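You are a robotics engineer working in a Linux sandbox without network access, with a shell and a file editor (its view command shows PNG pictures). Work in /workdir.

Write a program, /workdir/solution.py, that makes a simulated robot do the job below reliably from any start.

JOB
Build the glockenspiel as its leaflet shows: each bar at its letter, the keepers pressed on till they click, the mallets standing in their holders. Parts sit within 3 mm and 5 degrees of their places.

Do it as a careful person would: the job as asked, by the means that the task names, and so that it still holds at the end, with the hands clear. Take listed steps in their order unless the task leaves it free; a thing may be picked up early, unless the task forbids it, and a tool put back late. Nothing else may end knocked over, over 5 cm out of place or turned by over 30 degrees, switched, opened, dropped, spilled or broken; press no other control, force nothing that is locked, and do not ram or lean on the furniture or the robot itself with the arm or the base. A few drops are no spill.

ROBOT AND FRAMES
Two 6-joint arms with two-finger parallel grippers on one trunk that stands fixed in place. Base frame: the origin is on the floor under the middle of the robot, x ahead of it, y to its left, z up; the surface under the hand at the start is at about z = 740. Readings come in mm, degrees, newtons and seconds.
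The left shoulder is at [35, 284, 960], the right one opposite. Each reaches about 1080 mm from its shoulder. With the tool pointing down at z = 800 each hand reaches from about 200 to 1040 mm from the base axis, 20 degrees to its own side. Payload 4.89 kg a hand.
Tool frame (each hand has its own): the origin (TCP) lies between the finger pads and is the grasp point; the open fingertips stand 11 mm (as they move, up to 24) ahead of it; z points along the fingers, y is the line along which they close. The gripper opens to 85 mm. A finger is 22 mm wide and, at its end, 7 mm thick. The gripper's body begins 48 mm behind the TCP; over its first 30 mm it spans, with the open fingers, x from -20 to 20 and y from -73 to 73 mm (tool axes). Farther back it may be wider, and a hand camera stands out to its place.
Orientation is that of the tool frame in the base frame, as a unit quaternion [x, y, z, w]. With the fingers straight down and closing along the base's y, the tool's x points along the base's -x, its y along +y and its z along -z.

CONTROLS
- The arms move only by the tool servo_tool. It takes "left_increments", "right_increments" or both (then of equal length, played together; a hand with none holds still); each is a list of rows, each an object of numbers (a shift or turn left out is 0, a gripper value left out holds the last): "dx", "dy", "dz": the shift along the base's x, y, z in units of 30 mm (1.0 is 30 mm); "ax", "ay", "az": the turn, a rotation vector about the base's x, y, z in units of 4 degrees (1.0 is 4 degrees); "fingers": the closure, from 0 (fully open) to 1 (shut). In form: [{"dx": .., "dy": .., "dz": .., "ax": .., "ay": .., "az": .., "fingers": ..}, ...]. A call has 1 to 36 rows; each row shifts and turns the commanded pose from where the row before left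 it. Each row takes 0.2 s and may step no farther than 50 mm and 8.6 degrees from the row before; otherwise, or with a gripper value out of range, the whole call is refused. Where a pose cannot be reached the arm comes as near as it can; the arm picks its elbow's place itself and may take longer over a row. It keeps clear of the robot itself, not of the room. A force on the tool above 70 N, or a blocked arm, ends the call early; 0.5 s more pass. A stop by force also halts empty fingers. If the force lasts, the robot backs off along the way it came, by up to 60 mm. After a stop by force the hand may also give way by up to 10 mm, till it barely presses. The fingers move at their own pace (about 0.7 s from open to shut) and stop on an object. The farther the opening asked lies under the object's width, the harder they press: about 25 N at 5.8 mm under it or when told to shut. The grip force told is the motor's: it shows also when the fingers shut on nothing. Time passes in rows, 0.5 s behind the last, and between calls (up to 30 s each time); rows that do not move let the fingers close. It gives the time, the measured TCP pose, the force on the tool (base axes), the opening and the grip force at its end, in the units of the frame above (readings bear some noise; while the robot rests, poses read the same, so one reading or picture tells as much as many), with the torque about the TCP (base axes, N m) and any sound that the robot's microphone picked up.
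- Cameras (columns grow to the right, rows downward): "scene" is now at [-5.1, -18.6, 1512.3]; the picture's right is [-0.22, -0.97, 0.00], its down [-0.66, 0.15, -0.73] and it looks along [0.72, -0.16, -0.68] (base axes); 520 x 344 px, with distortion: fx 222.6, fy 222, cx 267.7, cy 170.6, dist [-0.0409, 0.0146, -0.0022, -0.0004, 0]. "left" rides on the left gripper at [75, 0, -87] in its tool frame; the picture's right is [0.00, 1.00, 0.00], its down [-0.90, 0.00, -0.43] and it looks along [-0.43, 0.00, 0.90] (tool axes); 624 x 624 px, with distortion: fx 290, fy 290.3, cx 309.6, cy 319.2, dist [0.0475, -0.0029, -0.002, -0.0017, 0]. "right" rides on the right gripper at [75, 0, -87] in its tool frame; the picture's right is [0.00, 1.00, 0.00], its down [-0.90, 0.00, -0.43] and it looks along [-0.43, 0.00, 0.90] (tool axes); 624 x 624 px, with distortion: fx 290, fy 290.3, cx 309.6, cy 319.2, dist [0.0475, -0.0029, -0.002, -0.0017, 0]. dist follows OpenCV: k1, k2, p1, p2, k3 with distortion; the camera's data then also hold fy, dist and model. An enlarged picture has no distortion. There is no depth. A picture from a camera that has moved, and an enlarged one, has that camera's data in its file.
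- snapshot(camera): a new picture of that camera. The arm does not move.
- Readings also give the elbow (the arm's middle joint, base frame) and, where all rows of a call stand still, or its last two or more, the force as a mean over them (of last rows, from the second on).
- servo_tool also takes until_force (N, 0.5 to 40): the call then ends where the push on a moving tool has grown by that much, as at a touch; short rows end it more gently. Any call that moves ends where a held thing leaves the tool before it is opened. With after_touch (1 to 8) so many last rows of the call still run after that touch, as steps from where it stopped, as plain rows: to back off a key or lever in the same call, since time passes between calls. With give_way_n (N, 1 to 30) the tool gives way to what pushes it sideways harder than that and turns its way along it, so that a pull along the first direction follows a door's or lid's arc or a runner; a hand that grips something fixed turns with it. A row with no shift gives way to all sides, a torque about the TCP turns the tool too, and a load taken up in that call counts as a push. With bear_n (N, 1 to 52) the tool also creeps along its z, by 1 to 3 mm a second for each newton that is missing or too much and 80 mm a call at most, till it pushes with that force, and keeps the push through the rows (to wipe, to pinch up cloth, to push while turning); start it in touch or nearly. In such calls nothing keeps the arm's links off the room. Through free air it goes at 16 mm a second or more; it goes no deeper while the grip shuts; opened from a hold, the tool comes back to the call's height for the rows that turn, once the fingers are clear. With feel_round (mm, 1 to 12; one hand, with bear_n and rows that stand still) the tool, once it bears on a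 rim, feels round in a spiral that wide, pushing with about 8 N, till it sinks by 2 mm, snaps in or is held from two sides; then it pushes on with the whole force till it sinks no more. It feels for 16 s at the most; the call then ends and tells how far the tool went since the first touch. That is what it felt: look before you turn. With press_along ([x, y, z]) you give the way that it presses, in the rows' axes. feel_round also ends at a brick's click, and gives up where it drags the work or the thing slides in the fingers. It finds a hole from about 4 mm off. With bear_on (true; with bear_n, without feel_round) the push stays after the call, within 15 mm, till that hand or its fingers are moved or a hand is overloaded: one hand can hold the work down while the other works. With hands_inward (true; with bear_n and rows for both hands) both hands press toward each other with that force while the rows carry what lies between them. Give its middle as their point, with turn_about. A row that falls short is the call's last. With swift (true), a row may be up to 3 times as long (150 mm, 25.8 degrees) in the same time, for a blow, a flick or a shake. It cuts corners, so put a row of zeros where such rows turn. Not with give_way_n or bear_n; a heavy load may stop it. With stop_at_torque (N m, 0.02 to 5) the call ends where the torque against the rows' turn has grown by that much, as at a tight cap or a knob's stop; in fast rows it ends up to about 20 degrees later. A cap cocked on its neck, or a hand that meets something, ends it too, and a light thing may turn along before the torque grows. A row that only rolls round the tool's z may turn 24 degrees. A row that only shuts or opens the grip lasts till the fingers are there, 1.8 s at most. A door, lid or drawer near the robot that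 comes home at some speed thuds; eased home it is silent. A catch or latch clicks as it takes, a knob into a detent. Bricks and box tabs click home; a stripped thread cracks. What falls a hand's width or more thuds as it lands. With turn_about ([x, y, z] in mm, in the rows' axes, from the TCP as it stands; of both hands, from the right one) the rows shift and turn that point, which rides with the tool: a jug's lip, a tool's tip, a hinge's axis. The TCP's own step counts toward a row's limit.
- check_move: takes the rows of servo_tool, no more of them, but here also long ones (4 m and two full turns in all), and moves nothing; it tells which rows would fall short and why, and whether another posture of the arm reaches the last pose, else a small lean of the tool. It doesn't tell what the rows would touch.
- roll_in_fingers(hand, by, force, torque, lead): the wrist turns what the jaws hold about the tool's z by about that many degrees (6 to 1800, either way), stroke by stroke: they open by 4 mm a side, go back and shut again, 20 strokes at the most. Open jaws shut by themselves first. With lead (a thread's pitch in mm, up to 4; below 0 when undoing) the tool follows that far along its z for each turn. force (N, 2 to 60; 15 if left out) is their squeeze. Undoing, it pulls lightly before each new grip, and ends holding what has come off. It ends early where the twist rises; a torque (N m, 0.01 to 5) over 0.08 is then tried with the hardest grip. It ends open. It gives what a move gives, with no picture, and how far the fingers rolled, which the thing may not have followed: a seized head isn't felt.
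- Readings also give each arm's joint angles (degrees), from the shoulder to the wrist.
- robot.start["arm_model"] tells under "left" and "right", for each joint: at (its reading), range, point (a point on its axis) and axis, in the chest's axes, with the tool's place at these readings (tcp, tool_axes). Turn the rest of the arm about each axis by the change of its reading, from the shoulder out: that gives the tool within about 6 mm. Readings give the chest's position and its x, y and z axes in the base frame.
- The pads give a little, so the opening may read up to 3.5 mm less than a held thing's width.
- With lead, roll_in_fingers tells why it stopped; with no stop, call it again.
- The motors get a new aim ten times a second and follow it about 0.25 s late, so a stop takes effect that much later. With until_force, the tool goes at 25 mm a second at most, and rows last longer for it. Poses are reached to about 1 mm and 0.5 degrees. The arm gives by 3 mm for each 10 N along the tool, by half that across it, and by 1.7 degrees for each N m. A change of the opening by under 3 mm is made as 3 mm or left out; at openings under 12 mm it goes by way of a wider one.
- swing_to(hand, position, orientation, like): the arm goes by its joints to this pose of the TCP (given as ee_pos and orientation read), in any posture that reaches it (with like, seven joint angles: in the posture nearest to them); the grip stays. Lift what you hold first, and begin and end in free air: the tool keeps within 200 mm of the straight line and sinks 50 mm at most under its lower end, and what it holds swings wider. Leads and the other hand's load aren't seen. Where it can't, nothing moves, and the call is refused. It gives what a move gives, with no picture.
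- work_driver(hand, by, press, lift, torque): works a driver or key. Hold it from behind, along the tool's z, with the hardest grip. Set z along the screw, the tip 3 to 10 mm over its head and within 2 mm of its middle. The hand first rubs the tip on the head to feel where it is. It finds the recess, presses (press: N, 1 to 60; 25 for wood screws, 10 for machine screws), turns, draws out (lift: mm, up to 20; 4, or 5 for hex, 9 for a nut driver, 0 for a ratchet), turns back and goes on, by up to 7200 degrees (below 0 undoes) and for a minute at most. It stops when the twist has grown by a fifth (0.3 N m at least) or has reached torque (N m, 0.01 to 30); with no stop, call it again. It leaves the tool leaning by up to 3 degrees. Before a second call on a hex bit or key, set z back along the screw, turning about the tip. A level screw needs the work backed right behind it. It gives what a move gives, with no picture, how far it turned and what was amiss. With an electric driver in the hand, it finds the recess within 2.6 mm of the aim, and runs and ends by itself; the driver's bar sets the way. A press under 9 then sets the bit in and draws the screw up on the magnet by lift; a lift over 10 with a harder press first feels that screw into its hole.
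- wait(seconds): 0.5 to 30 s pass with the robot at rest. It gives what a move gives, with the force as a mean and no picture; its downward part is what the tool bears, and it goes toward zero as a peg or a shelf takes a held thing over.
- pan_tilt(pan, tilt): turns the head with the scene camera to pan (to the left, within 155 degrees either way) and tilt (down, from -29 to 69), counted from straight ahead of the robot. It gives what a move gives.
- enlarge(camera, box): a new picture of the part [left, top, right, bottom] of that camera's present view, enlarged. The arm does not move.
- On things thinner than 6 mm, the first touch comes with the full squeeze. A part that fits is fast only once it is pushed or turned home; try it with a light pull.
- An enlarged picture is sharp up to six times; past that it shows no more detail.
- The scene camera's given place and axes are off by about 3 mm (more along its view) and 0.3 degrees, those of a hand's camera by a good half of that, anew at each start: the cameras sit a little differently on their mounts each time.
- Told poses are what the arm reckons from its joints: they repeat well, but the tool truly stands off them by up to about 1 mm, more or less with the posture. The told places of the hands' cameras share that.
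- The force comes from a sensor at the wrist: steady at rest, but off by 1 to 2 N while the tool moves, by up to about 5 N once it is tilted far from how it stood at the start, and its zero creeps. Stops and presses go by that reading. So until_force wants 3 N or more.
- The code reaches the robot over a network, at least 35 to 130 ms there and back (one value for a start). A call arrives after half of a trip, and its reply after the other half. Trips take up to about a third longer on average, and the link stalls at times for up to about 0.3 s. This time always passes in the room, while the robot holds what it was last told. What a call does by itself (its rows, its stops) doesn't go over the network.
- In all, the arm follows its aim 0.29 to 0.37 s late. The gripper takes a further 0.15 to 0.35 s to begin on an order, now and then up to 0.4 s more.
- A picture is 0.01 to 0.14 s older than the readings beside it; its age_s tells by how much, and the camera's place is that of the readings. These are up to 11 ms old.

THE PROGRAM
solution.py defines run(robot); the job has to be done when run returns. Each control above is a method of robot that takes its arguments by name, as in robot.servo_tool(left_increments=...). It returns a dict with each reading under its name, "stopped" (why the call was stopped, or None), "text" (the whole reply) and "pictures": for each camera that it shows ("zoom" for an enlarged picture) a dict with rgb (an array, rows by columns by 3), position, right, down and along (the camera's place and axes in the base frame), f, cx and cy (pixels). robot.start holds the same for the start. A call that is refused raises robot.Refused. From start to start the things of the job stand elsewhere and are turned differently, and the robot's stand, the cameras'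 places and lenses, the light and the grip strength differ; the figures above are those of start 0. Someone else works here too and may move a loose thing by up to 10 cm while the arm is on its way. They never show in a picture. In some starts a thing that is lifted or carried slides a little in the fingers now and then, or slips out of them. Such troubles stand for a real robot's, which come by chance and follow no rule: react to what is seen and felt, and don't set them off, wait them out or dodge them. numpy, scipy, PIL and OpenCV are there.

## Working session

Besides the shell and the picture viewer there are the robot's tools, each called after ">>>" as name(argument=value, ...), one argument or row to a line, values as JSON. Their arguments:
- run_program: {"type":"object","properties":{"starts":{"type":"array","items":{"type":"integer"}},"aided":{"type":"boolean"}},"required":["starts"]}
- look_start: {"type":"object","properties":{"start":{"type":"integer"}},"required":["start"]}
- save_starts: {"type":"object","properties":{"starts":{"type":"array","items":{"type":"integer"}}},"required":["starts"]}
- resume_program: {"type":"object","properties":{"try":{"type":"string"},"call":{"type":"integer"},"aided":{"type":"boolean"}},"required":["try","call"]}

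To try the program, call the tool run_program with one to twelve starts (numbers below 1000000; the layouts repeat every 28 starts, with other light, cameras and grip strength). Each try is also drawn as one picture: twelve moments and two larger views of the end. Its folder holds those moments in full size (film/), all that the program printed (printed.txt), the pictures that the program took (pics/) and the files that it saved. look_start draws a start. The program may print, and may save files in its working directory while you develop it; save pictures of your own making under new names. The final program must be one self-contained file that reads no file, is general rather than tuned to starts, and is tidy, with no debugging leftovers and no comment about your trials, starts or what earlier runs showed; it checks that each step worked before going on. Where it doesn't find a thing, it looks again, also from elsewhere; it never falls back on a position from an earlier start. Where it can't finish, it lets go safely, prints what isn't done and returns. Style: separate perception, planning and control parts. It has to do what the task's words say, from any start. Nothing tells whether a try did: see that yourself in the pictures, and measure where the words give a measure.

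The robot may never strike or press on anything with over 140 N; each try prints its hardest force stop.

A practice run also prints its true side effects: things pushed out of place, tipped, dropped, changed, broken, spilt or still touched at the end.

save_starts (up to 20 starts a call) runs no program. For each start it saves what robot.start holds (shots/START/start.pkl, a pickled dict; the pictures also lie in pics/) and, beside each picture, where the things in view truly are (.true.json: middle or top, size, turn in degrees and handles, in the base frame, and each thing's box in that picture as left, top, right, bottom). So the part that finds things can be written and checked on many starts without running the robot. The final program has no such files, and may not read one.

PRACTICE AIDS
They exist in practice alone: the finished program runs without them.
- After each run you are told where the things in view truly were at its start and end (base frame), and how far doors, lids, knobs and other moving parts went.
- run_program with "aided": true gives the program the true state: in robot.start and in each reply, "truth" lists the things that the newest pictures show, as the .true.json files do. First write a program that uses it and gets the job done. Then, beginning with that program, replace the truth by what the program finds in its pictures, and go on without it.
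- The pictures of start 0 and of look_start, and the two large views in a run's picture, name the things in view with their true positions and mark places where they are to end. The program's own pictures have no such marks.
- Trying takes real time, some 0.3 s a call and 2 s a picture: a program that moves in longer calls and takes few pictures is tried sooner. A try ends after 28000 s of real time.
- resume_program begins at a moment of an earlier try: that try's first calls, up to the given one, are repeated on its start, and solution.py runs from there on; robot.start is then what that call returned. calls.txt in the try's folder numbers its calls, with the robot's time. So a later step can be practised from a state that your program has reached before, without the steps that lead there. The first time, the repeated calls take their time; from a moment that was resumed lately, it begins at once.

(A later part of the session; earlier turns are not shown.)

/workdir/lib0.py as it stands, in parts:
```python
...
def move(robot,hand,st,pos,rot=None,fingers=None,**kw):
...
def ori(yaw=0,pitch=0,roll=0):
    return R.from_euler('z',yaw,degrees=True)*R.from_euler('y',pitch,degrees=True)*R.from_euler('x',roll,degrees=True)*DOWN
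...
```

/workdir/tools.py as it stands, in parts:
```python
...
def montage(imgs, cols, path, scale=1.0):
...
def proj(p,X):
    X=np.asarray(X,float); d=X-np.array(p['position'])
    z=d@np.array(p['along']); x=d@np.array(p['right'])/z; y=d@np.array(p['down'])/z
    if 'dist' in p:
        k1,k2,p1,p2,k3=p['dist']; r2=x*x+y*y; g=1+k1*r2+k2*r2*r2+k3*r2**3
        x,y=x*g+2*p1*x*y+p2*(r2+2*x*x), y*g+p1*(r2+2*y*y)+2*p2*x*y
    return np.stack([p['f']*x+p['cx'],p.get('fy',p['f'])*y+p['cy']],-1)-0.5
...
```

View /workdir/v/a.png

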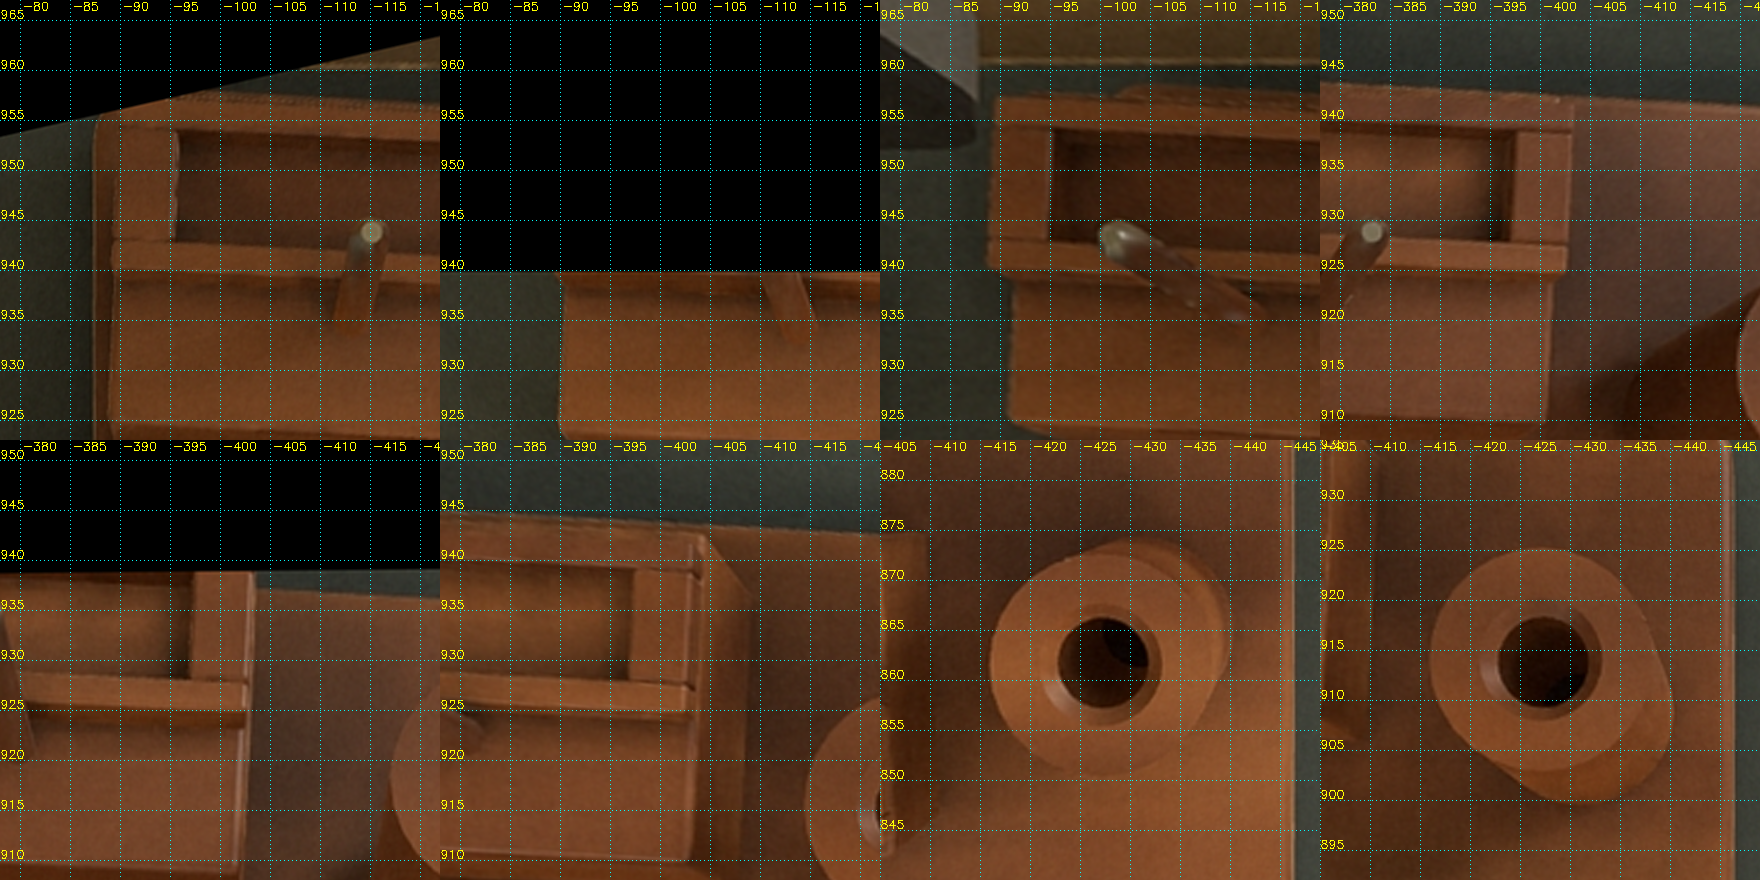

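View /workdir/v/b.png

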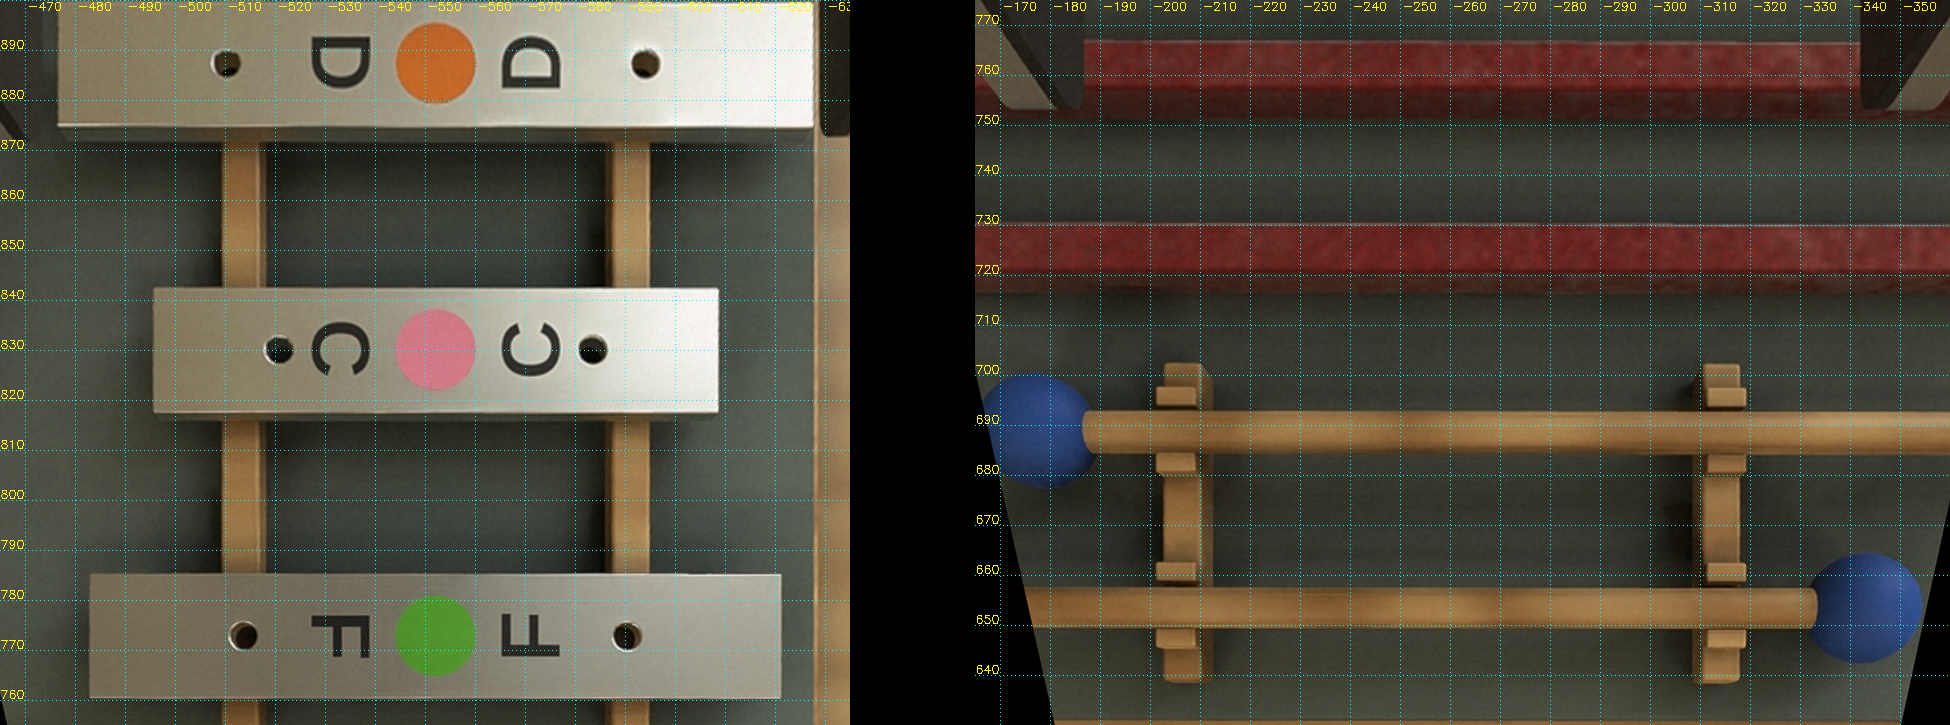

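```bash
cd /workdir && cat lib0.py > solution.py; cat >> solution.py <<'EOF'
def run(robot):
    st=robot.start
    log=[]
    st=move(robot,'right',st,[900,-264,860],ori(0,0),fingers=0.85)
    for ax in ('dy','dx','dz'):
        c=0; p0=np.array(st['right_ee_pos'])
        for d in [0.2]*14+[-0.2]*14+[5,-4.8,5,-4.8,5,-4.8,5,-4.8,5,-4.8,-5,4.8,-5,4.8,-5,4.8,-5,4.8,-5,4.8]:
            c+=d
            st=robot.servo_tool(right_increments=[{ax:d/30}]); print(ax,round(c,1),np.round(st['right_ee_pos']-p0,1),st['right_orientation'],st['right_joint angles'])
    st=move(robot,'right',st,[700,-264,860],ori(0,0))
    st=move(robot,'right',st,[690,-120,790],ori(0,0))
    for f in (0.85,0.7,1.0):
        st=move(robot,'right',st,[690,-120,782],ori(0,0),fingers=f)
        st=robot.servo_tool(right_increments=[{'dz':-0.5/30}]*30,until_force=4)
        print(f,st['text'])
        st=robot.wait(seconds=0.5); print(st['right_ee_pos'],st['right_ft_force'])
    st=move(robot,'right',st,[650,-120,950],ori(0,0),fingers=0.7)
    st=move(robot,'left',st,[600,150,1000],ori(0,0))
    st=move(robot,'left',st,[620,120,960],ori(0,0,-65))
    log.append(robot.snapshot(camera='left'))
    st=move(robot,'right',st,[650,-120,950],ori(90,0),fingers=0.7)
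    log.append(robot.snapshot(camera='left'))
    pickle.dump(log,open('log.pkl','wb'))
EOF
```

```text
(no output)
```

>>> run_program(
  starts=[0],
)

```text
start 0: the program ran to its end; ended at 178 s after 162 calls; force stops 0; side effects: none; picture: runs/006_start0/film.png
truly, at the start (base frame, mm): felt strip middle [763.0, -264.0, 753.0], turned -90.0 degrees; mallet middle [652.0, -243.0, 761.0], turned 0.0 degrees; felt strip middle [726.0, -264.0, 753.0], turned -90.0 degrees; mallet middle [687.0, -275.0, 761.0], turned 180.0 degrees; low c note bar middle [829.0, 23.0, 758.0], turned 0.0 degrees; d note bar middle [886.0, -551.0, 758.0], turned 0.0 degrees; e note bar middle [943.0, 23.0, 758.0], turned 0.0 degrees; f note bar middle [772.0, -551.0, 758.0], turned 0.0 degrees; g note bar middle [772.0, 23.0, 758.0], turned 0.0 degrees; a note bar middle [943.0, -551.0, 758.0], turned 0.0 degrees; b note bar middle [886.0, 23.0, 758.0], turned 0.0 degrees; high c note bar middle [829.0, -551.0, 758.0], turned 0.0 degrees; rubber keeper middle [708.0, -49.0, 755.0], turned -90.0 degrees; rubber keeper middle [731.0, -452.0, 755.0], turned 2.0 degrees; rubber keeper middle [668.0, -6.0, 755.0], turned -90.0 degrees; rubber keeper middle [668.0, -522.0, 755.0], turned -90.0 degrees
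truly, at the end (base frame, mm): felt strip middle [763.0, -264.0, 753.0], turned -90.0 degrees; mallet middle [652.0, -243.0, 761.0], turned 0.0 degrees; felt strip middle [726.0, -264.0, 753.0], turned -90.0 degrees; mallet middle [687.0, -275.0, 761.0], turned 180.0 degrees; low c note bar middle [829.0, 23.0, 758.0], turned 0.0 degrees; d note bar middle [886.0, -551.0, 758.0], turned 0.0 degrees; e note bar middle [943.0, 23.0, 758.0], turned 0.0 degrees; f note bar middle [772.0, -551.0, 758.0], turned 0.0 degrees; g note bar middle [772.0, 23.0, 758.0], turned 0.0 degrees; a note bar middle [943.0, -551.0, 758.0], turned 0.0 degrees; b note bar middle [886.0, 23.0, 758.0], turned 0.0 degrees; high c note bar middle [829.0, -551.0, 758.0], turned 0.0 degrees; rubber keeper middle [708.0, -49.0, 755.0], turned -90.0 degrees; rubber keeper middle [731.0, -452.0, 755.0], turned 2.0 degrees; rubber keeper middle [668.0, -6.0, 755.0], turned -90.0 degrees; rubber keeper middle [668.0, -522.0, 755.0], turned -90.0 degrees
ped in row 25 (right hand): the force on the tool changed by as much as was asked; the commanded pose now lies on the row's line, as far along as the tool got
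[689.4, -120.3, 772.0] [0.3, -0.2, 0.7]
right [ 690 -120  782] [690.5, -119.7, 782.0] None []
0.7 t: 158.1
left_ee_pos: [581.1, 186.7, 996.4]
left_orientation: [0.001, 1.0, -0.001, 0.0]
left_ft_force: [0.0, -0.1, 0.0]
left_ft_torque: [-0.01, 0.0, -0.02]
left_finger_gap: 85.1
left_gripper_force: 0.1
left_joint angles: [10.5, 11.9, 0.0, 98.6, 110.5, 89.9, 10.4]
left_elbow: [145.2, 396.9, 1376.1]
right_ee_pos: [690.7, -119.5, 771.7]
right_orientation: [0.0, 1.0, 0.0, 0.0]
right_ft_force: [0.4, -0.1, 1.3]
right_ft_torque: [0.01, 0.03, 0.01]
right_finger_gap: 25.5
right_gripper_force: 0.1
right_joint angles: [14.4, 43.0, 0.0, 88.0, 131.0, 90.0, 14.4]
right_elbow: [338.9, -341.0, 1271.0]
right joints allow a turn about the tool's z of: [160.0, -190.0]
chest position: [0.0, 0.0, 959.9]
chest axes: [[1.0, 0.0, 0.0], [0.0, 1.0, 0.0], [0.0, 0.0, 1.0]]
head pan, tilt: [-12.9, 42.8]
stopped in row 26 (right hand): the force on the tool changed by as much as was asked; the commanded pose now lies on the row's line, as far along as the tool got
[690.7, -119.5, 771.7] [0.4, -0.1, 0.7]
right [ 690 -120  782] [689.5, -120.5, 782.4] None []
1.0 t: 166.2
left_ee_pos: [581.1, 186.7, 996.4]
left_orientation: [0.001, 1.0, -0.001, 0.0]
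left_ft_force: [0.0, 0.2, 0.0]
left_ft_torque: [-0.04, 0.02, -0.01]
left_finger_gap: 85.1
left_gripper_force: 0.1
left_joint angles: [10.5, 11.9, 0.0, 98.6, 110.5, 89.9, 10.4]
left_elbow: [145.2, 396.9, 1376.1]
right_ee_pos: [689.4, -120.3, 771.5]
right_orientation: [0.0, 1.0, 0.0, 0.0]
right_ft_force: [0.5, 0.0, 0.8]
right_ft_torque: [0.02, 0.03, 0.01]
right_finger_gap: 0.0
right_gripper_force: 14.9
right_joint angles: [14.4, 42.8, 0.0, 88.3, 131.1, 90.0, 14.4]
right_elbow: [338.1, -341.0, 1272.1]
right joints allow a turn about the tool's z of: [160.0, -190.0]
chest position: [0.0, 0.0, 959.9]
chest axes: [[1.0, 0.0, 0.0], [0.0, 1.0, 0.0], [0.0, 0.0, 1.0]]
head pan, tilt: [-12.9, 42.8]
stopped in row 25 (right hand): the force on the tool changed by as much as was asked; the commanded pose now lies on the row's line, as far along as the tool got
[689.4, -120.3, 771.5] [0.1, 0.0, 0.6]
right [ 650 -120  950] [650.2, -119.8, 950.4] None []
left [ 600  150 1000] [599.8, 150.1, 999.6] None []
left [620 120 960] [619.8, 120.5, 960.1] None []
right [ 650 -120  950] [650.4, -119.8, 950.4] None []
```

```bash
cd /workdir && grep -E "^d[xyz]" runs/006_start0/printed.txt | awk 'NR<=48 || (NR>48 && NR<=62) || (NR>96 && NR<=110)' | sed 's/\[0.00*[0-9]*, 1.0, /[/'; python3 -c "
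from tools import *
log=pickle.load(open('runs/006_start0/log.pkl','rb'))
ims=[]
from scipy.spatial.transform import Rotation as R
for l,yaw in zip(log,(0,90)):
    p=l['pictures']['left']; im=p['rgb'].copy(); im=cv2.resize(im,None,fx=1.5,fy=1.5)
    Rm=R.from_euler('z',yaw,degrees=True)*R.from_quat([0,1,0,0])
    for a in range(-60,121,20):
      for z in range(-240,41,20):
        X=np.array([650,-120,950])+Rm.apply([a,0,z] if yaw==0 else [75,a-20,z])
        u=(proj(p,X)+.5)*1.5
        cv2.circle(im,(int(u[0]),int(u[1])),2,(0,255,0) if (a if yaw==0 else a-20)*z else (255,0,0),-1)
    ims.append(im)
montage(ims,2,'v/a.png')
"
```

```text
dy 0.2 [0. 0. 0.] [-0.001, -0.002] [1.5, 58.2, 0.0, 43.9, 101.9, 90.0, 1.6]
dy 0.4 [0. 0. 0.] [-0.001, -0.002] [1.5, 58.2, 0.0, 43.9, 101.9, 90.0, 1.6]
dy 0.6 [0. 0. 0.] [-0.001, -0.002] [1.5, 58.2, 0.0, 43.9, 101.9, 90.0, 1.6]
dy 0.8 [0.3 0.7 0.2] [-0.001, -0.002] [1.6, 58.3, 0.0, 43.7, 101.8, 90.0, 1.6]
dy 1.0 [0.3 0.5 0.2] [-0.001, -0.002] [1.6, 58.3, 0.0, 43.7, 101.8, 90.0, 1.6]
dy 1.2 [0.3 0.5 0.2] [-0.001, -0.002] [1.6, 58.3, 0.0, 43.7, 101.8, 90.0, 1.6]
dy 1.4 [0.6 1.5 0.4] [-0.001, -0.002] [1.7, 58.3, 0.0, 43.6, 101.7, 90.0, 1.7]
dy 1.6 [0.6 1.5 0.3] [-0.001, -0.002] [1.6, 58.3, 0.0, 43.6, 101.7, 90.0, 1.7]
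dy 1.8 [0.6 1.5 0.3] [0.0, -0.002] [1.6, 58.3, 0.0, 43.6, 101.7, 90.0, 1.7]
dy 2.0 [0.6 1.5 0.3] [-0.001, -0.002] [1.6, 58.3, 0.0, 43.6, 101.7, 90.0, 1.7]
dy 2.2 [0.6 1.5 0.3] [0.0, -0.002] [1.6, 58.3, 0.0, 43.6, 101.7, 90.0, 1.7]
dy 2.4 [0.6 1.5 0.3] [-0.001, -0.002] [1.6, 58.3, 0.0, 43.6, 101.7, 90.0, 1.7]
dy 2.6 [0.7 2.6 0.4] [-0.001, -0.002] [1.7, 58.4, 0.0, 43.4, 101.7, 90.0, 1.7]
dy 2.8 [0.7 2.5 0.4] [0.0, -0.002] [1.7, 58.4, 0.0, 43.4, 101.7, 90.0, 1.7]
dy 2.6 [0.7 2.5 0.4] [-0.001, -0.002] [1.7, 58.4, 0.0, 43.4, 101.7, 90.0, 1.7]
dy 2.4 [0.7 2.5 0.4] [0.0, -0.002] [1.7, 58.4, 0.0, 43.4, 101.7, 90.0, 1.7]
dy 2.2 [0.7 2.  0.2] [-0.001, -0.002] [1.7, 58.4, 0.0, 43.5, 101.7, 90.0, 1.7]
dy 2.0 [0.6 1.8 0.3] [-0.001, -0.002] [1.6, 58.3, 0.0, 43.5, 101.7, 90.0, 1.7]
dy 1.8 [0.6 1.8 0.3] [-0.001, -0.002] [1.6, 58.3, 0.0, 43.6, 101.7, 90.0, 1.7]
dy 1.6 [0.6 1.8 0.3] [-0.001, -0.002] [1.6, 58.3, 0.0, 43.5, 101.7, 90.0, 1.7]
dy 1.4 [0.6 1.8 0.3] [-0.001, -0.002] [1.6, 58.3, 0.0, 43.5, 101.7, 90.0, 1.7]
dy 1.2 [0.3 0.6 0.2] [0.0, -0.002] [1.6, 58.3, 0.0, 43.7, 101.8, 90.0, 1.6]
dy 1.0 [0.3 0.7 0.3] [-0.001, -0.002] [1.6, 58.3, 0.0, 43.7, 101.8, 90.0, 1.6]
dy 0.8 [0.3 0.7 0.2] [-0.001, -0.002] [1.6, 58.3, 0.0, 43.7, 101.8, 90.0, 1.6]
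dy 0.6 [0.3 0.7 0.2] [0.0, -0.002] [1.6, 58.3, 0.0, 43.7, 101.8, 90.0, 1.6]
dy 0.4 [0.3 0.7 0.2] [-0.001, -0.002] [1.6, 58.3, 0.0, 43.7, 101.8, 90.0, 1.6]
dy 0.2 [0.3 0.7 0.2] [-0.001, -0.002] [1.6, 58.3, 0.0, 43.7, 101.8, 90.0, 1.6]
dy 0.0 [ 0.1 -0.4  0.5] [0.0, -0.002] [1.5, 58.2, 0.0, 43.8, 101.9, 90.0, 1.5]
dy 5.0 [0.4 5.  0.6] [-0.001, -0.002] [1.9, 58.4, 0.0, 43.4, 101.6, 90.1, 1.9]
dy 0.2 [ 0.5 -0.3  0.4] [0.0, -0.002] [1.5, 58.3, 0.0, 43.7, 101.8, 90.0, 1.5]
dy 5.2 [0.6 4.9 0.7] [-0.001, -0.002] [1.9, 58.5, 0.0, 43.2, 101.5, 90.1, 1.9]
dy 0.4 [0.8 0.5 0.5] [0.0, -0.002] [1.6, 58.3, 0.0, 43.6, 101.7, 90.0, 1.6]
dy 5.4 [0.5 4.8 0.7] [-0.001, -0.002] [1.9, 58.5, 0.0, 43.2, 101.5, 90.1, 1.9]
dy 0.6 [0.6 0.4 0.6] [0.0, -0.002] [1.6, 58.3, 0.0, 43.6, 101.7, 90.0, 1.6]
dy 5.6 [0.5 5.  0.7] [-0.001, -0.002] [1.9, 58.4, 0.0, 43.3, 101.6, 90.1, 1.9]
dy 0.8 [0.7 0.7 0.5] [0.0, -0.002] [1.6, 58.3, 0.0, 43.6, 101.7, 90.0, 1.6]
dy 5.8 [0.6 5.2 0.6] [-0.001, -0.002] [1.9, 58.5, 0.0, 43.3, 101.6, 90.1, 1.9]
dy 1.0 [0.5 0.9 0.5] [0.0, -0.002] [1.6, 58.3, 0.0, 43.6, 101.7, 90.0, 1.6]
dy -4.0 [ 0.1 -4.1  0.3] [0.0, -0.002] [1.2, 58.1, 0.0, 44.1, 102.0, 90.0, 1.3]
dy 0.8 [0.4 0.9 0.6] [-0.001, -0.002] [1.6, 58.3, 0.0, 43.7, 101.8, 90.1, 1.6]
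dy -4.2 [-0.1 -4.7  0.4] [0.0, -0.002] [1.2, 58.0, 0.0, 44.1, 102.0, 90.0, 1.3]
dy 0.6 [ 0.2  0.6 -0.1] [-0.001, -0.002] [1.6, 58.3, 0.0, 43.8, 101.9, 90.1, 1.6]
dy -4.4 [-0.1 -5.  -0.1] [0.0, -0.002] [1.2, 58.1, 0.0, 44.2, 102.0, 90.0, 1.2]
dy 0.4 [0.3 0.6 0.4] [-0.001, -0.002] [1.6, 58.3, 0.0, 43.7, 101.8, 90.1, 1.6]
dy -4.6 [ 0.  -4.8  0.2] [0.0, -0.002] [1.2, 58.0, 0.0, 44.2, 102.0, 90.0, 1.2]
dy 0.2 [0.4 0.1 0.4] [-0.001, -0.002] [1.6, 58.3, 0.0, 43.7, 101.8, 90.1, 1.6]
dy -4.8 [ 0.3 -5.3  0.2] [0.0, -0.002] [1.2, 58.1, 0.0, 44.1, 102.0, 90.0, 1.2]
dy 0.0 [0.7 0.1 0.7] [-0.001, -0.002] [1.5, 58.3, 0.0, 43.6, 101.8, 90.1, 1.6]
dx 0.2 [-0.1 -0.1 -0.1] [-0.001, -0.002] [1.5, 58.3, 0.0, 43.7, 101.8, 90.0, 1.6]
dx 0.4 [-0.1 -0.1 -0.1] [0.0, -0.002] [1.5, 58.3, 0.0, 43.7, 101.8, 90.0, 1.6]
dx 0.6 [-0.1 -0.1 -0.1] [-0.001, -0.002] [1.5, 58.3, 0.0, 43.7, 101.8, 90.0, 1.6]
dx 0.8 [ 0.8 -0.4 -0.2] [0.0, -0.002] [1.5, 58.5, 0.0, 43.3, 101.6, 90.0, 1.6]
dx 1.0 [ 0.8 -0.3 -0.2] [-0.001, -0.002] [1.5, 58.5, 0.0, 43.3, 101.6, 90.0, 1.6]
dx 1.2 [ 0.8 -0.3 -0.3] [0.0, -0.002] [1.5, 58.5, 0.0, 43.3, 101.6, 90.0, 1.6]
dx 1.4 [ 0.8 -0.3 -0.2] [-0.001, -0.002] [1.5, 58.5, 0.0, 43.3, 101.6, 90.0, 1.6]
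dx 1.6 [ 0.8 -0.3 -0.3] [-0.001, -0.002] [1.5, 58.5, 0.0, 43.3, 101.6, 90.0, 1.6]
dx 1.8 [ 1.9 -0.5 -0.3] [-0.001, -0.002] [1.5, 58.6, 0.0, 42.9, 101.4, 90.0, 1.5]
dx 2.0 [ 1.9 -0.4 -0.4] [-0.001, -0.002] [1.5, 58.6, 0.0, 43.0, 101.5, 90.0, 1.5]
dx 2.2 [ 1.8 -0.4 -0.4] [-0.001, -0.002] [1.5, 58.6, 0.0, 43.0, 101.4, 90.0, 1.5]
dx 2.4 [ 1.8 -0.4 -0.4] [-0.001, -0.002] [1.5, 58.6, 0.0, 43.0, 101.5, 90.0, 1.5]
dx 2.6 [ 1.9 -0.4 -0.4] [-0.001, -0.002] [1.5, 58.6, 0.0, 43.0, 101.5, 90.0, 1.5]
dx 2.8 [ 2.7 -0.7 -0.6] [-0.001, -0.002] [1.5, 58.8, 0.0, 42.7, 101.3, 90.0, 1.5]
dz 0.2 [-0.2 -0.1 -0.1] [-0.001, -0.002] [1.5, 58.2, 0.0, 43.8, 101.8, 90.0, 1.5]
dz 0.4 [-0.2 -0.1 -0.1] [-0.001, -0.002] [1.5, 58.2, 0.0, 43.8, 101.8, 90.0, 1.5]
dz 0.6 [-0.2 -0.1 -0.1] [-0.001, -0.002] [1.5, 58.2, 0.0, 43.8, 101.8, 90.0, 1.5]
dz 0.8 [-0.7 -0.2  1. ] [-0.001, -0.002] [1.5, 58.2, 0.0, 43.7, 101.7, 90.0, 1.5]
dz 1.0 [-0.7 -0.2  0.9] [-0.001, -0.002] [1.5, 58.2, 0.0, 43.7, 101.7, 90.0, 1.5]
dz 1.2 [-0.7 -0.2  0.9] [-0.001, -0.002] [1.5, 58.2, 0.0, 43.7, 101.7, 90.0, 1.5]
dz 1.4 [-0.7 -0.2  0.9] [-0.001, -0.002] [1.5, 58.2, 0.0, 43.7, 101.7, 90.0, 1.5]
dz 1.6 [-0.7 -0.2  0.9] [-0.001, -0.002] [1.5, 58.2, 0.0, 43.7, 101.7, 90.0, 1.5]
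dz 1.8 [-0.3  0.   2.1] [-0.001, -0.002] [1.5, 58.2, 0.0, 43.6, 101.6, 90.0, 1.5]
dz 2.0 [-0.3  0.   2.1] [-0.001, -0.002] [1.5, 58.2, 0.0, 43.6, 101.6, 90.0, 1.5]
dz 2.2 [-0.3  0.   2.1] [-0.001, -0.002] [1.5, 58.2, 0.0, 43.6, 101.6, 90.0, 1.5]
dz 2.4 [-0.3  0.   2.1] [-0.001, -0.002] [1.5, 58.2, 0.0, 43.6, 101.6, 90.0, 1.5]
dz 2.6 [-0.3  0.   2.1] [-0.001, -0.002] [1.5, 58.2, 0.0, 43.6, 101.6, 90.0, 1.5]
dz 2.8 [-0.3 -0.3  2.9] [-0.001, -0.002] [1.5, 58.1, 0.0, 43.5, 101.5, 90.0, 1.5]
```

View /workdir/v/a.png

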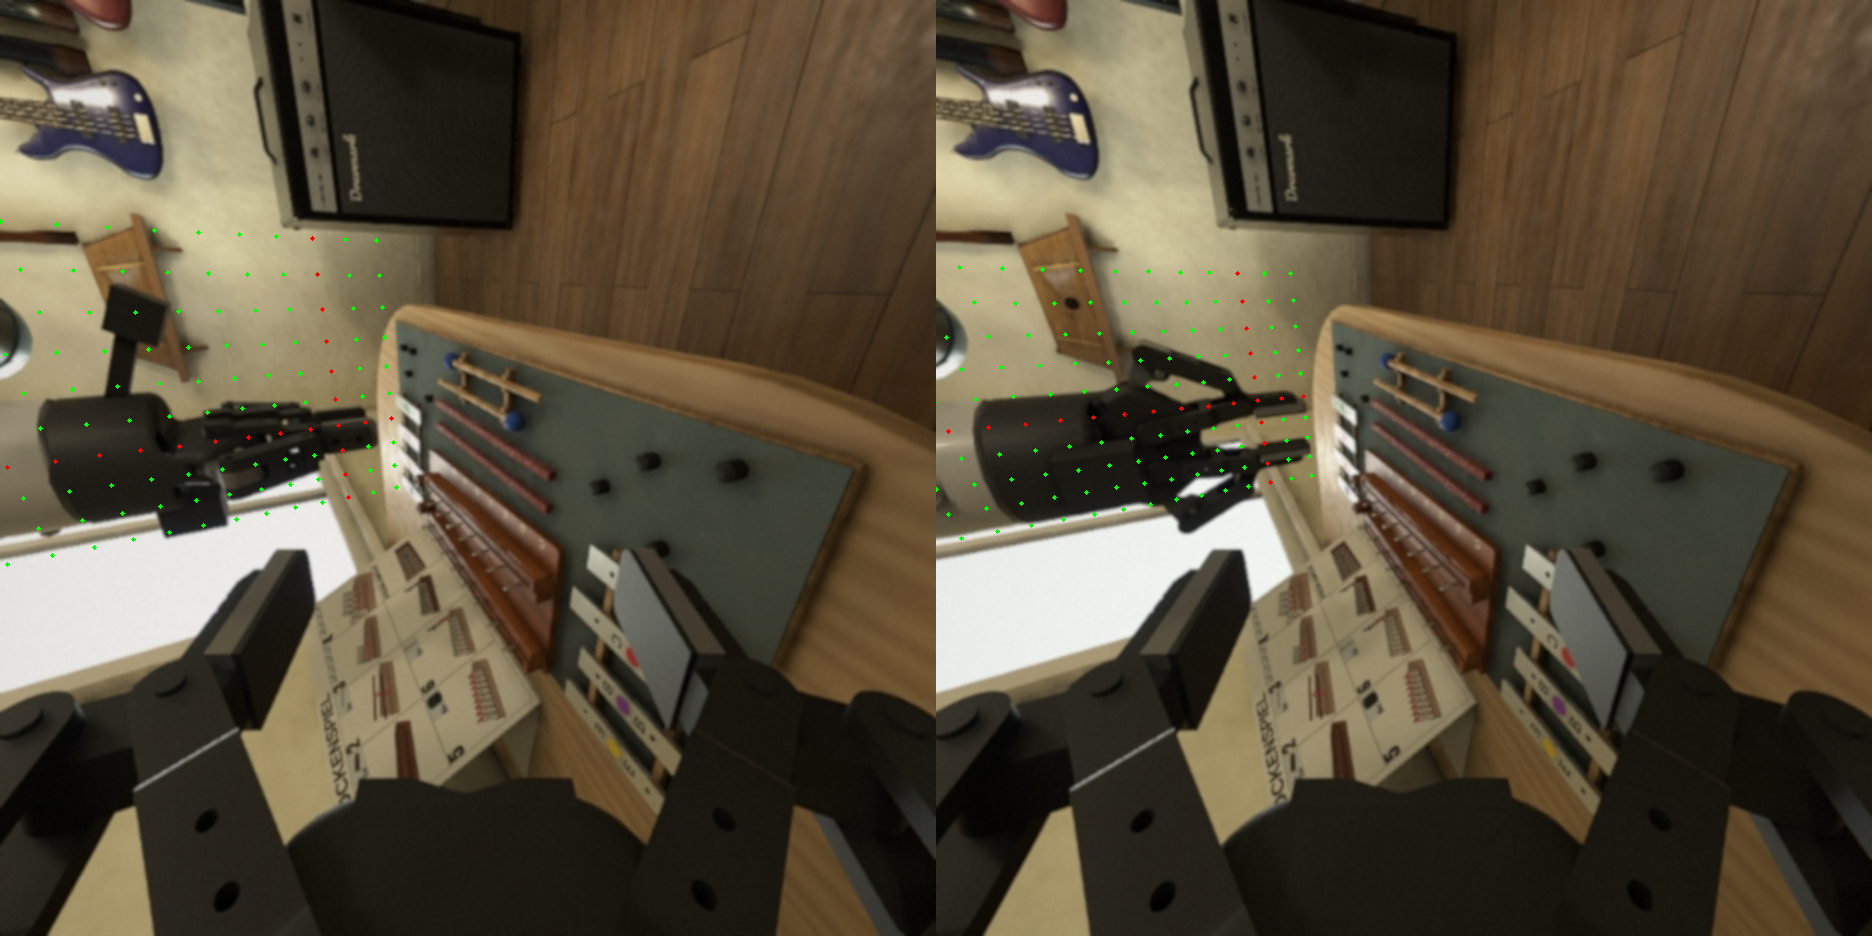

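```bash
cd /workdir && cat > lib1.py <<'EOF'
import numpy as np, pickle
from scipy.spatial.transform import Rotation as R
np.set_printoptions(precision=2,suppress=True,linewidth=200)
DOWN=R.from_quat([0,1,0,0])
def ori(yaw=0,pitch=0,roll=0):
    return R.from_euler('z',yaw,degrees=True)*R.from_euler('y',pitch,degrees=True)*R.from_euler('x',roll,degrees=True)*DOWN
LOG=[]
class Arm:
    def __init__(s,robot,hand):
        s.robot=robot; s.h=hand; s.st=robot.start; s.sync()
    @property
    def pos(s): return np.array(s.st[s.h+'_ee_pos'])
    @property
    def rot(s): return R.from_quat(s.st[s.h+'_orientation'])
    @property
    def F(s): return np.array(s.st[s.h+'_ft_force'])
    def sync(s): s.cp=s.pos; s.cr=s.rot
    def say(s,tag):
        t=s.st['text'].split('\n')
        extra=[l for l in t if not l.startswith(('t:','left','right_','chest','head','right joints'))]
        print(tag,s.pos,'e',np.degrees((s.rot*s.cr.inv()).as_rotvec()),'F',s.F,'T',s.st[s.h+'_ft_torque'],'gap',s.st[s.h+'_finger_gap'],s.st[s.h+'_gripper_force'],extra)
    def rows(s,rows,tag='rows',**kw):
        s.st=s.robot.servo_tool(**{s.h+'_increments':rows},**kw)
        for r in rows:
            s.cp=s.cp+30*np.array([r.get(k,0) for k in ('dx','dy','dz')])
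            s.cr=R.from_rotvec(np.radians(4*np.array([r.get(k,0) for k in ('ax','ay','az')])))*s.cr
        if s.st['stopped'] or np.linalg.norm(s.cp-s.pos)>2.5 or 'bear_n' in kw: s.cp=s.pos
        else: s.cp=s.cp+0.3*(s.pos-s.cp)
        s.say(tag)
    def go(s,pos,rot=None,step=40,gap=None,tag='go',**kw):
        d=np.array(pos,float)-s.cp
        rv=np.degrees((rot*s.cr.inv()).as_rotvec()) if rot is not None else np.zeros(3)
        n=int(max(1,np.ceil(np.linalg.norm(d)/step),np.ceil(np.linalg.norm(rv)/8))); n=min(n,36)
        row=dict(dx=d[0]/n/30,dy=d[1]/n/30,dz=d[2]/n/30,ax=rv[0]/n/4,ay=rv[1]/n/4,az=rv[2]/n/4)
        if gap is not None: row['fingers']=1-gap/85
        s.rows([row]*n,tag,**kw)
    def tip(s,p,rot,ahead=24.3,**kw):
        s.go(np.array(p,float)-rot.apply([0,0,ahead]),rot,**kw)
    def by(s,d,**kw): s.go(s.cp+np.array(d,float),**kw)
    def grip(s,gap): s.rows([{'fingers':1-gap/85}],'grip')
    def snap(s):
        r=s.robot.snapshot(camera=s.h); LOG.append(r); return r
    def zoom(s,box):
        r=s.robot.enlarge(camera=s.h,box=box); LOG.append(r); return r
def truth(r,*names):
    for t in r.get('truth',[]):
        if any(n in t['name'] for n in names): print('   T',t['name'],t['centre'],t['yaw'],t['tilt'],t['foot_top_z'])
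O=np.array([891.8,-246.5,760.85])
LEN=160*2**(-np.array([0,2,4,5,7,9,11,12])/24)
EOF
cat lib1.py > solution.py; cat >> solution.py <<'EOF'
def run(robot):
    a=Arm(robot,'right')
    a.tip([850,-264,830],ori(),gap=0)
    for p in ([891,-246,765],[842.9,-246.5,790]):
        a.tip([p[0],p[1],815],ori()); a.tip(p,ori()); a.by([0,0,-12],step=0.5,until_force=4,tag='touch'); a.tip([p[0],p[1],820],ori())
    # felt 1 -> near channel
    r0=ori(90)
    a.tip([763.7,-264.8,800],r0,gap=30); truth(a.snap(),'felt')
    a.tip([763.7,-264.8,753.3],r0,step=15); a.grip(0); a.snap()
    a.by([0,0,60],step=15); truth(a.snap(),'felt')
    r1=ori(90+2.78)
    a.tip([842.8,-246.5,815],r1); truth(a.snap(),'felt')
    a.tip([842.8,-246.5,792],r1,step=8); truth(a.snap(),'felt')
    a.by([0,0,-10],step=0.5,until_force=4,tag='touch'); truth(a.snap(),'felt')
    a.grip(16); a.by([0,0,60],step=15); truth(a.snap(),'felt','frame')
    # felt 2 -> far channel, with roll
    r0=ori(90,0,-12)
    print(r0.apply([0,0,1]))
    a.tip([726.7,-264.8,800],r0,gap=30); truth(a.snap(),'felt')
    a.tip([726.7,-264.8,753.3],r0,step=15); a.grip(0); a.snap()
    a.by([0,0,70],step=15); truth(a.snap(),'felt'); a.zoom([250,200,370,400])
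    r1=ori(90-2.78,0,-12)
    a.tip([940.8,-246.5,823],r1); truth(a.snap(),'felt'); a.zoom([250,200,370,400])
    a.tip([940.8,-246.5,793],r1,step=8); truth(a.snap(),'felt')
    a.by([0,0,-10],step=0.5,until_force=4,tag='touch'); truth(a.snap(),'felt')
    a.grip(16); a.by([0,0,60],step=15); truth(a.snap(),'felt','frame')
    a.tip([900,-246,880],ori()); truth(a.snap(),'felt','frame')
    pickle.dump(LOG,open('log.pkl','wb'))
EOF
```

```text
(no output)
```

>>> run_program(
  starts=[0],
  aided=true,
)

```text
start 0: the program ran to its end; ended at 55 s after 45 calls; force stops 0; side effects: none; picture: runs/007_start0/film.png
truly, at the start (base frame, mm): felt strip middle [763.0, -264.0, 753.0], turned -90.0 degrees; mallet middle [652.0, -243.0, 761.0], turned 0.0 degrees; felt strip middle [726.0, -264.0, 753.0], turned -90.0 degrees; mallet middle [687.0, -275.0, 761.0], turned 180.0 degrees; low c note bar middle [829.0, 23.0, 758.0], turned 0.0 degrees; d note bar middle [886.0, -551.0, 758.0], turned 0.0 degrees; e note bar middle [943.0, 23.0, 758.0], turned 0.0 degrees; f note bar middle [772.0, -551.0, 758.0], turned 0.0 degrees; g note bar middle [772.0, 23.0, 758.0], turned 0.0 degrees; a note bar middle [943.0, -551.0, 758.0], turned 0.0 degrees; b note bar middle [886.0, 23.0, 758.0], turned 0.0 degrees; high c note bar middle [829.0, -551.0, 758.0], turned 0.0 degrees; rubber keeper middle [708.0, -49.0, 755.0], turned -90.0 degrees; rubber keeper middle [731.0, -452.0, 755.0], turned 2.0 degrees; rubber keeper middle [668.0, -6.0, 755.0], turned -90.0 degrees; rubber keeper middle [668.0, -522.0, 755.0], turned -90.0 degrees
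truly, at the end (base frame, mm): felt strip middle [842.0, -247.0, 787.0], turned -87.0 degrees; mallet middle [652.0, -243.0, 761.0], turned 0.0 degrees; felt strip middle [940.0, -246.0, 785.0], turned -93.0 degrees; mallet middle [687.0, -275.0, 761.0], turned 180.0 degrees; low c note bar middle [829.0, 23.0, 758.0], turned 0.0 degrees; d note bar middle [886.0, -551.0, 758.0], turned 0.0 degrees; e note bar middle [943.0, 23.0, 758.0], turned 0.0 degrees; g note bar middle [772.0, 23.0, 758.0], turned 0.0 degrees; a note bar middle [943.0, -551.0, 758.0], turned 0.0 degrees; b note bar middle [886.0, 23.0, 758.0], turned 0.0 degrees; rubber keeper middle [708.0, -49.0, 755.0], turned -90.0 degrees; rubber keeper middle [668.0, -6.0, 755.0], turned -90.0 degrees; rubber keeper middle [730.0, 17.0, 755.0], turned 18.0 degrees; rubber keeper middle [651.0, 53.0, 755.0], turned -131.0 degrees; glockenspiel frame middle [881.0, -264.0, 776.0], turned -90.0 degrees; glockenspiel board middle [803.0, -264.0, 750.0], turned -90.0 degrees
0, 794.0]
   T felt strip [726.0, -264.0, 753.0] -90.0 0 [748.0, 758.0]
grip [ 842.3 -246.8  811.7] e [ 0.   -0.16  0.14] F [ 0.1 -0.2  0.5] T [0.03, 0.01, 0.01] gap 16.5 0.1 []
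go [ 842.3 -246.9  871.1] e [ 0.   -0.16  0.14] F [ 0.2 -0.3 -0.4] T [0.04, 0.05, -0.01] gap 16.5 0.1 []
   T felt strip [842.0, -247.0, 787.0] -87.0 1 [780.0, 794.0]
   T felt strip [726.0, -264.0, 753.0] -90.0 0 [748.0, 758.0]
[ 0.21 -0.   -0.98]
go [ 722.  -264.9  823.2] e [ 0.08 -0.26  0.01] F [0.2 0.  0.1] T [0.02, 0.03, 0.01] gap 30.4 0.0 []
   T felt strip [842.0, -247.0, 787.0] -87.0 1 [780.0, 794.0]
   T felt strip [726.0, -264.0, 753.0] -90.0 0 [748.0, 758.0]
go [ 721.6 -264.7  777.6] e [-0.01 -0.17  0.08] F [ 0.4 -0.5  0.2] T [0.07, 0.06, 0.03] gap 30.4 0.1 []
grip [ 721.8 -264.8  777.1] e [-0.01 -0.17  0.08] F [ 0.3 -0.2 -0.3] T [0.04, 0.03, 0.02] gap 8.8 24.6 []
go [ 722.1 -264.7  847.6] e [-0.01 -0.17  0.08] F [ 0.3 -0.6 -0.6] T [0.08, 0.03, 0.01] gap 8.8 25.4 []
   T felt strip [842.0, -247.0, 787.0] -87.0 1 [780.0, 794.0]
   T felt strip [727.0, -264.0, 824.0] -90.0 0 [819.0, 829.0]
go [ 936.1 -245.7  847.2] e [ 0.03 -0.1   0.18] F [ 0.5 -0.7  0. ] T [0.09, 0.07, 0.02] gap 8.8 25.2 []
   T felt strip [842.0, -247.0, 787.0] -87.0 1 [780.0, 794.0]
   T felt strip [941.0, -246.0, 823.0] -93.0 0 [818.0, 828.0]
go [ 936.1 -245.8  816.9] e [ 0.03 -0.1   0.18] F [ 0.4 -0.5  0.1] T [0.08, 0.06, 0.01] gap 8.8 25.0 []
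   T felt strip [842.0, -247.0, 787.0] -87.0 1 [780.0, 794.0]
   T felt strip [941.0, -246.0, 793.0] -93.0 1 [788.0, 798.0]
touch [ 936.1 -245.6  811.5] e [-0.22 -0.17  0.15] F [ 0.4 -0.5 -0.4] T [0.06, 0.04, 0.01] gap 8.8 25.0 ["stopped in row 16 (right hand): the force on the tool changed by as much as was asked; the commanded pose now lies on the row's line, as far along as the tool got"]
   T felt strip [842.0, -247.0, 787.0] -87.0 1 [780.0, 794.0]
   T felt strip [941.0, -245.0, 788.0] -93.0 2 [782.0, 794.0]
grip [ 936.  -246.1  811.7] e [-0.22 -0.17  0.15] F [ 0.  -0.3 -0.4] T [0.04, -0.01, 0.0] gap 15.6 0.0 []
go [ 935.4 -246.1  871.7] e [-0.22 -0.17  0.15] F [ 0.3 -0.5 -0.5] T [0.07, 0.03, 0.0] gap 15.6 0.0 []
   T felt strip [842.0, -247.0, 787.0] -87.0 1 [780.0, 794.0]
   T felt strip [940.0, -246.0, 785.0] -93.0 0 [780.0, 790.0]
go [ 899.8 -246.2  905.1] e [-0.11  0.11  0.11] F [0.4 0.  0. ] T [0.01, 0.04, -0.01] gap 15.6 0.1 []
   T felt strip [842.0, -247.0, 787.0] -87.0 1 [780.0, 794.0]
   T felt strip [940.0, -246.0, 785.0] -93.0 0 [780.0, 790.0]
```

```bash
cd /workdir && head -32 runs/007_start0/printed.txt | cut -c1-200; python3 -c "
from tools import *
log=pickle.load(open('runs/007_start0/log.pkl','rb'))
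P=[list(l['pictures'].values())[0] for l in log]
print(len(P))
montage([P[i]['rgb'] for i in (2,5,6,9,14,16)],3,'v/a.png')
"
```

```text
go [ 849.8 -263.1  853.7] e [0.   0.11 0.  ] F [ 0.1 -0.1  0.6] T [-0.01, 0.0, 0.0] gap 0.0 20.7 []
go [ 890.6 -245.3  839.7] e [ 0.    0.   -0.11] F [ 0.4 -0.1  0.2] T [0.0, 0.05, 0.0] gap 0.0 20.6 []
go [ 891.2 -245.6  788.6] e [ 0.    0.   -0.11] F [ 0.1 -0.5  0.5] T [0.08, 0.01, 0.03] gap 0.0 19.9 []
touch [ 891.3 -245.6  783.8] e [ 0.    0.   -0.11] F [ 0.3 -0.1  1.2] T [0.02, 0.0, 0.03] gap 0.0 14.8 ["stopped in row 17 (right hand): the force on the tool changed by as much as was asked; the comm
go [ 891.1 -246.2  843.8] e [ 0.   -0.11 -0.11] F [ 0.4 -0.1  0.4] T [0.01, 0.06, -0.01] gap 0.0 19.9 []
go [ 841.9 -246.4  838.6] e [ 0.   -0.11 -0.11] F [ 0.6 -0.1  0.2] T [0.02, 0.09, 0.0] gap 0.0 20.1 []
go [ 843.3 -246.6  814.3] e [ 0.    0.   -0.11] F [ 0.4 -0.2  0.5] T [0.04, 0.06, 0.01] gap 0.0 20.1 []
touch [ 843.2 -246.6  807.9] e [ 0.    0.   -0.11] F [0.1 0.  1.4] T [0.0, -0.01, 0.0] gap 0.0 15.0 ["stopped in row 18 (right hand): the force on the tool changed by as much as was asked; the command
go [ 843.  -246.6  844. ] e [ 0.   -0.11 -0.11] F [-0.2 -0.1 -0.5] T [0.01, -0.02, -0.02] gap 0.0 20.2 []
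go [ 763.2 -264.   823.4] e [ 0.08 -0.24  0.08] F [0.4 0.1 0.4] T [-0.01, 0.07, 0.0] gap 29.9 0.0 []
   T felt strip [763.0, -264.0, 753.0] -90.0 0 [748.0, 758.0]
   T felt strip [726.0, -264.0, 753.0] -90.0 0 [748.0, 758.0]
go [ 763.5 -264.7  777.3] e [ 0.08 -0.24  0.  ] F [0.2 0.6 0.8] T [-0.07, 0.04, 0.02] gap 29.9 0.0 []
grip [ 763.5 -264.7  777.3] e [ 0.08 -0.24  0.  ] F [0.2 0.2 0.7] T [-0.02, 0.03, 0.01] gap 8.4 24.8 []
go [ 763.2 -264.6  837. ] e [ 0.08 -0.24  0.  ] F [ 0.2 -0.1 -0.1] T [0.02, 0.03, -0.01] gap 8.4 25.2 []
   T felt strip [763.0, -264.0, 813.0] -90.0 1 [808.0, 818.0]
   T felt strip [726.0, -264.0, 753.0] -90.0 0 [748.0, 758.0]
go [ 842.5 -246.4  838.9] e [-0.16 -0.    0.14] F [ 0.  -0.1  0.1] T [-0.01, 0.0, 0.0] gap 8.4 24.6 []
   T felt strip [843.0, -246.0, 814.0] -87.0 1 [809.0, 820.0]
   T felt strip [726.0, -264.0, 753.0] -90.0 0 [748.0, 758.0]
go [ 842.4 -246.7  816.1] e [-0.16 -0.    0.14] F [-0.1 -0.1  0.3] T [0.01, 0.0, 0.01] gap 8.4 25.1 []
   T felt strip [843.0, -246.0, 792.0] -87.0 1 [786.0, 798.0]
   T felt strip [726.0, -264.0, 753.0] -90.0 0 [748.0, 758.0]
touch [ 842.3 -246.7  811.6] e [-0.49 -0.01  0.14] F [0.4 0.3 1.8] T [-0.22, 0.04, 0.01] gap 8.4 24.7 ["stopped in row 15 (right hand): the force on the tool changed by as much as was asked; the comma
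   T felt strip [842.0, -247.0, 787.0] -87.0 1 [781.0, 794.0]
   T felt strip [726.0, -264.0, 753.0] -90.0 0 [748.0, 758.0]
grip [ 842.3 -246.8  811.7] e [ 0.   -0.16  0.14] F [ 0.1 -0.2  0.5] T [0.03, 0.01, 0.01] gap 16.5 0.1 []
go [ 842.3 -246.9  871.1] e [ 0.   -0.16  0.14] F [ 0.2 -0.3 -0.4] T [0.04, 0.05, -0.01] gap 16.5 0.1 []
   T felt strip [842.0, -247.0, 787.0] -87.0 1 [780.0, 794.0]
   T felt strip [726.0, -264.0, 753.0] -90.0 0 [748.0, 758.0]
[ 0.21 -0.   -0.98]
go [ 722.  -264.9  823.2] e [ 0.08 -0.26  0.01] F [0.2 0.  0.1] T [0.02, 0.03, 0.01] gap 30.4 0.0 []
17
```

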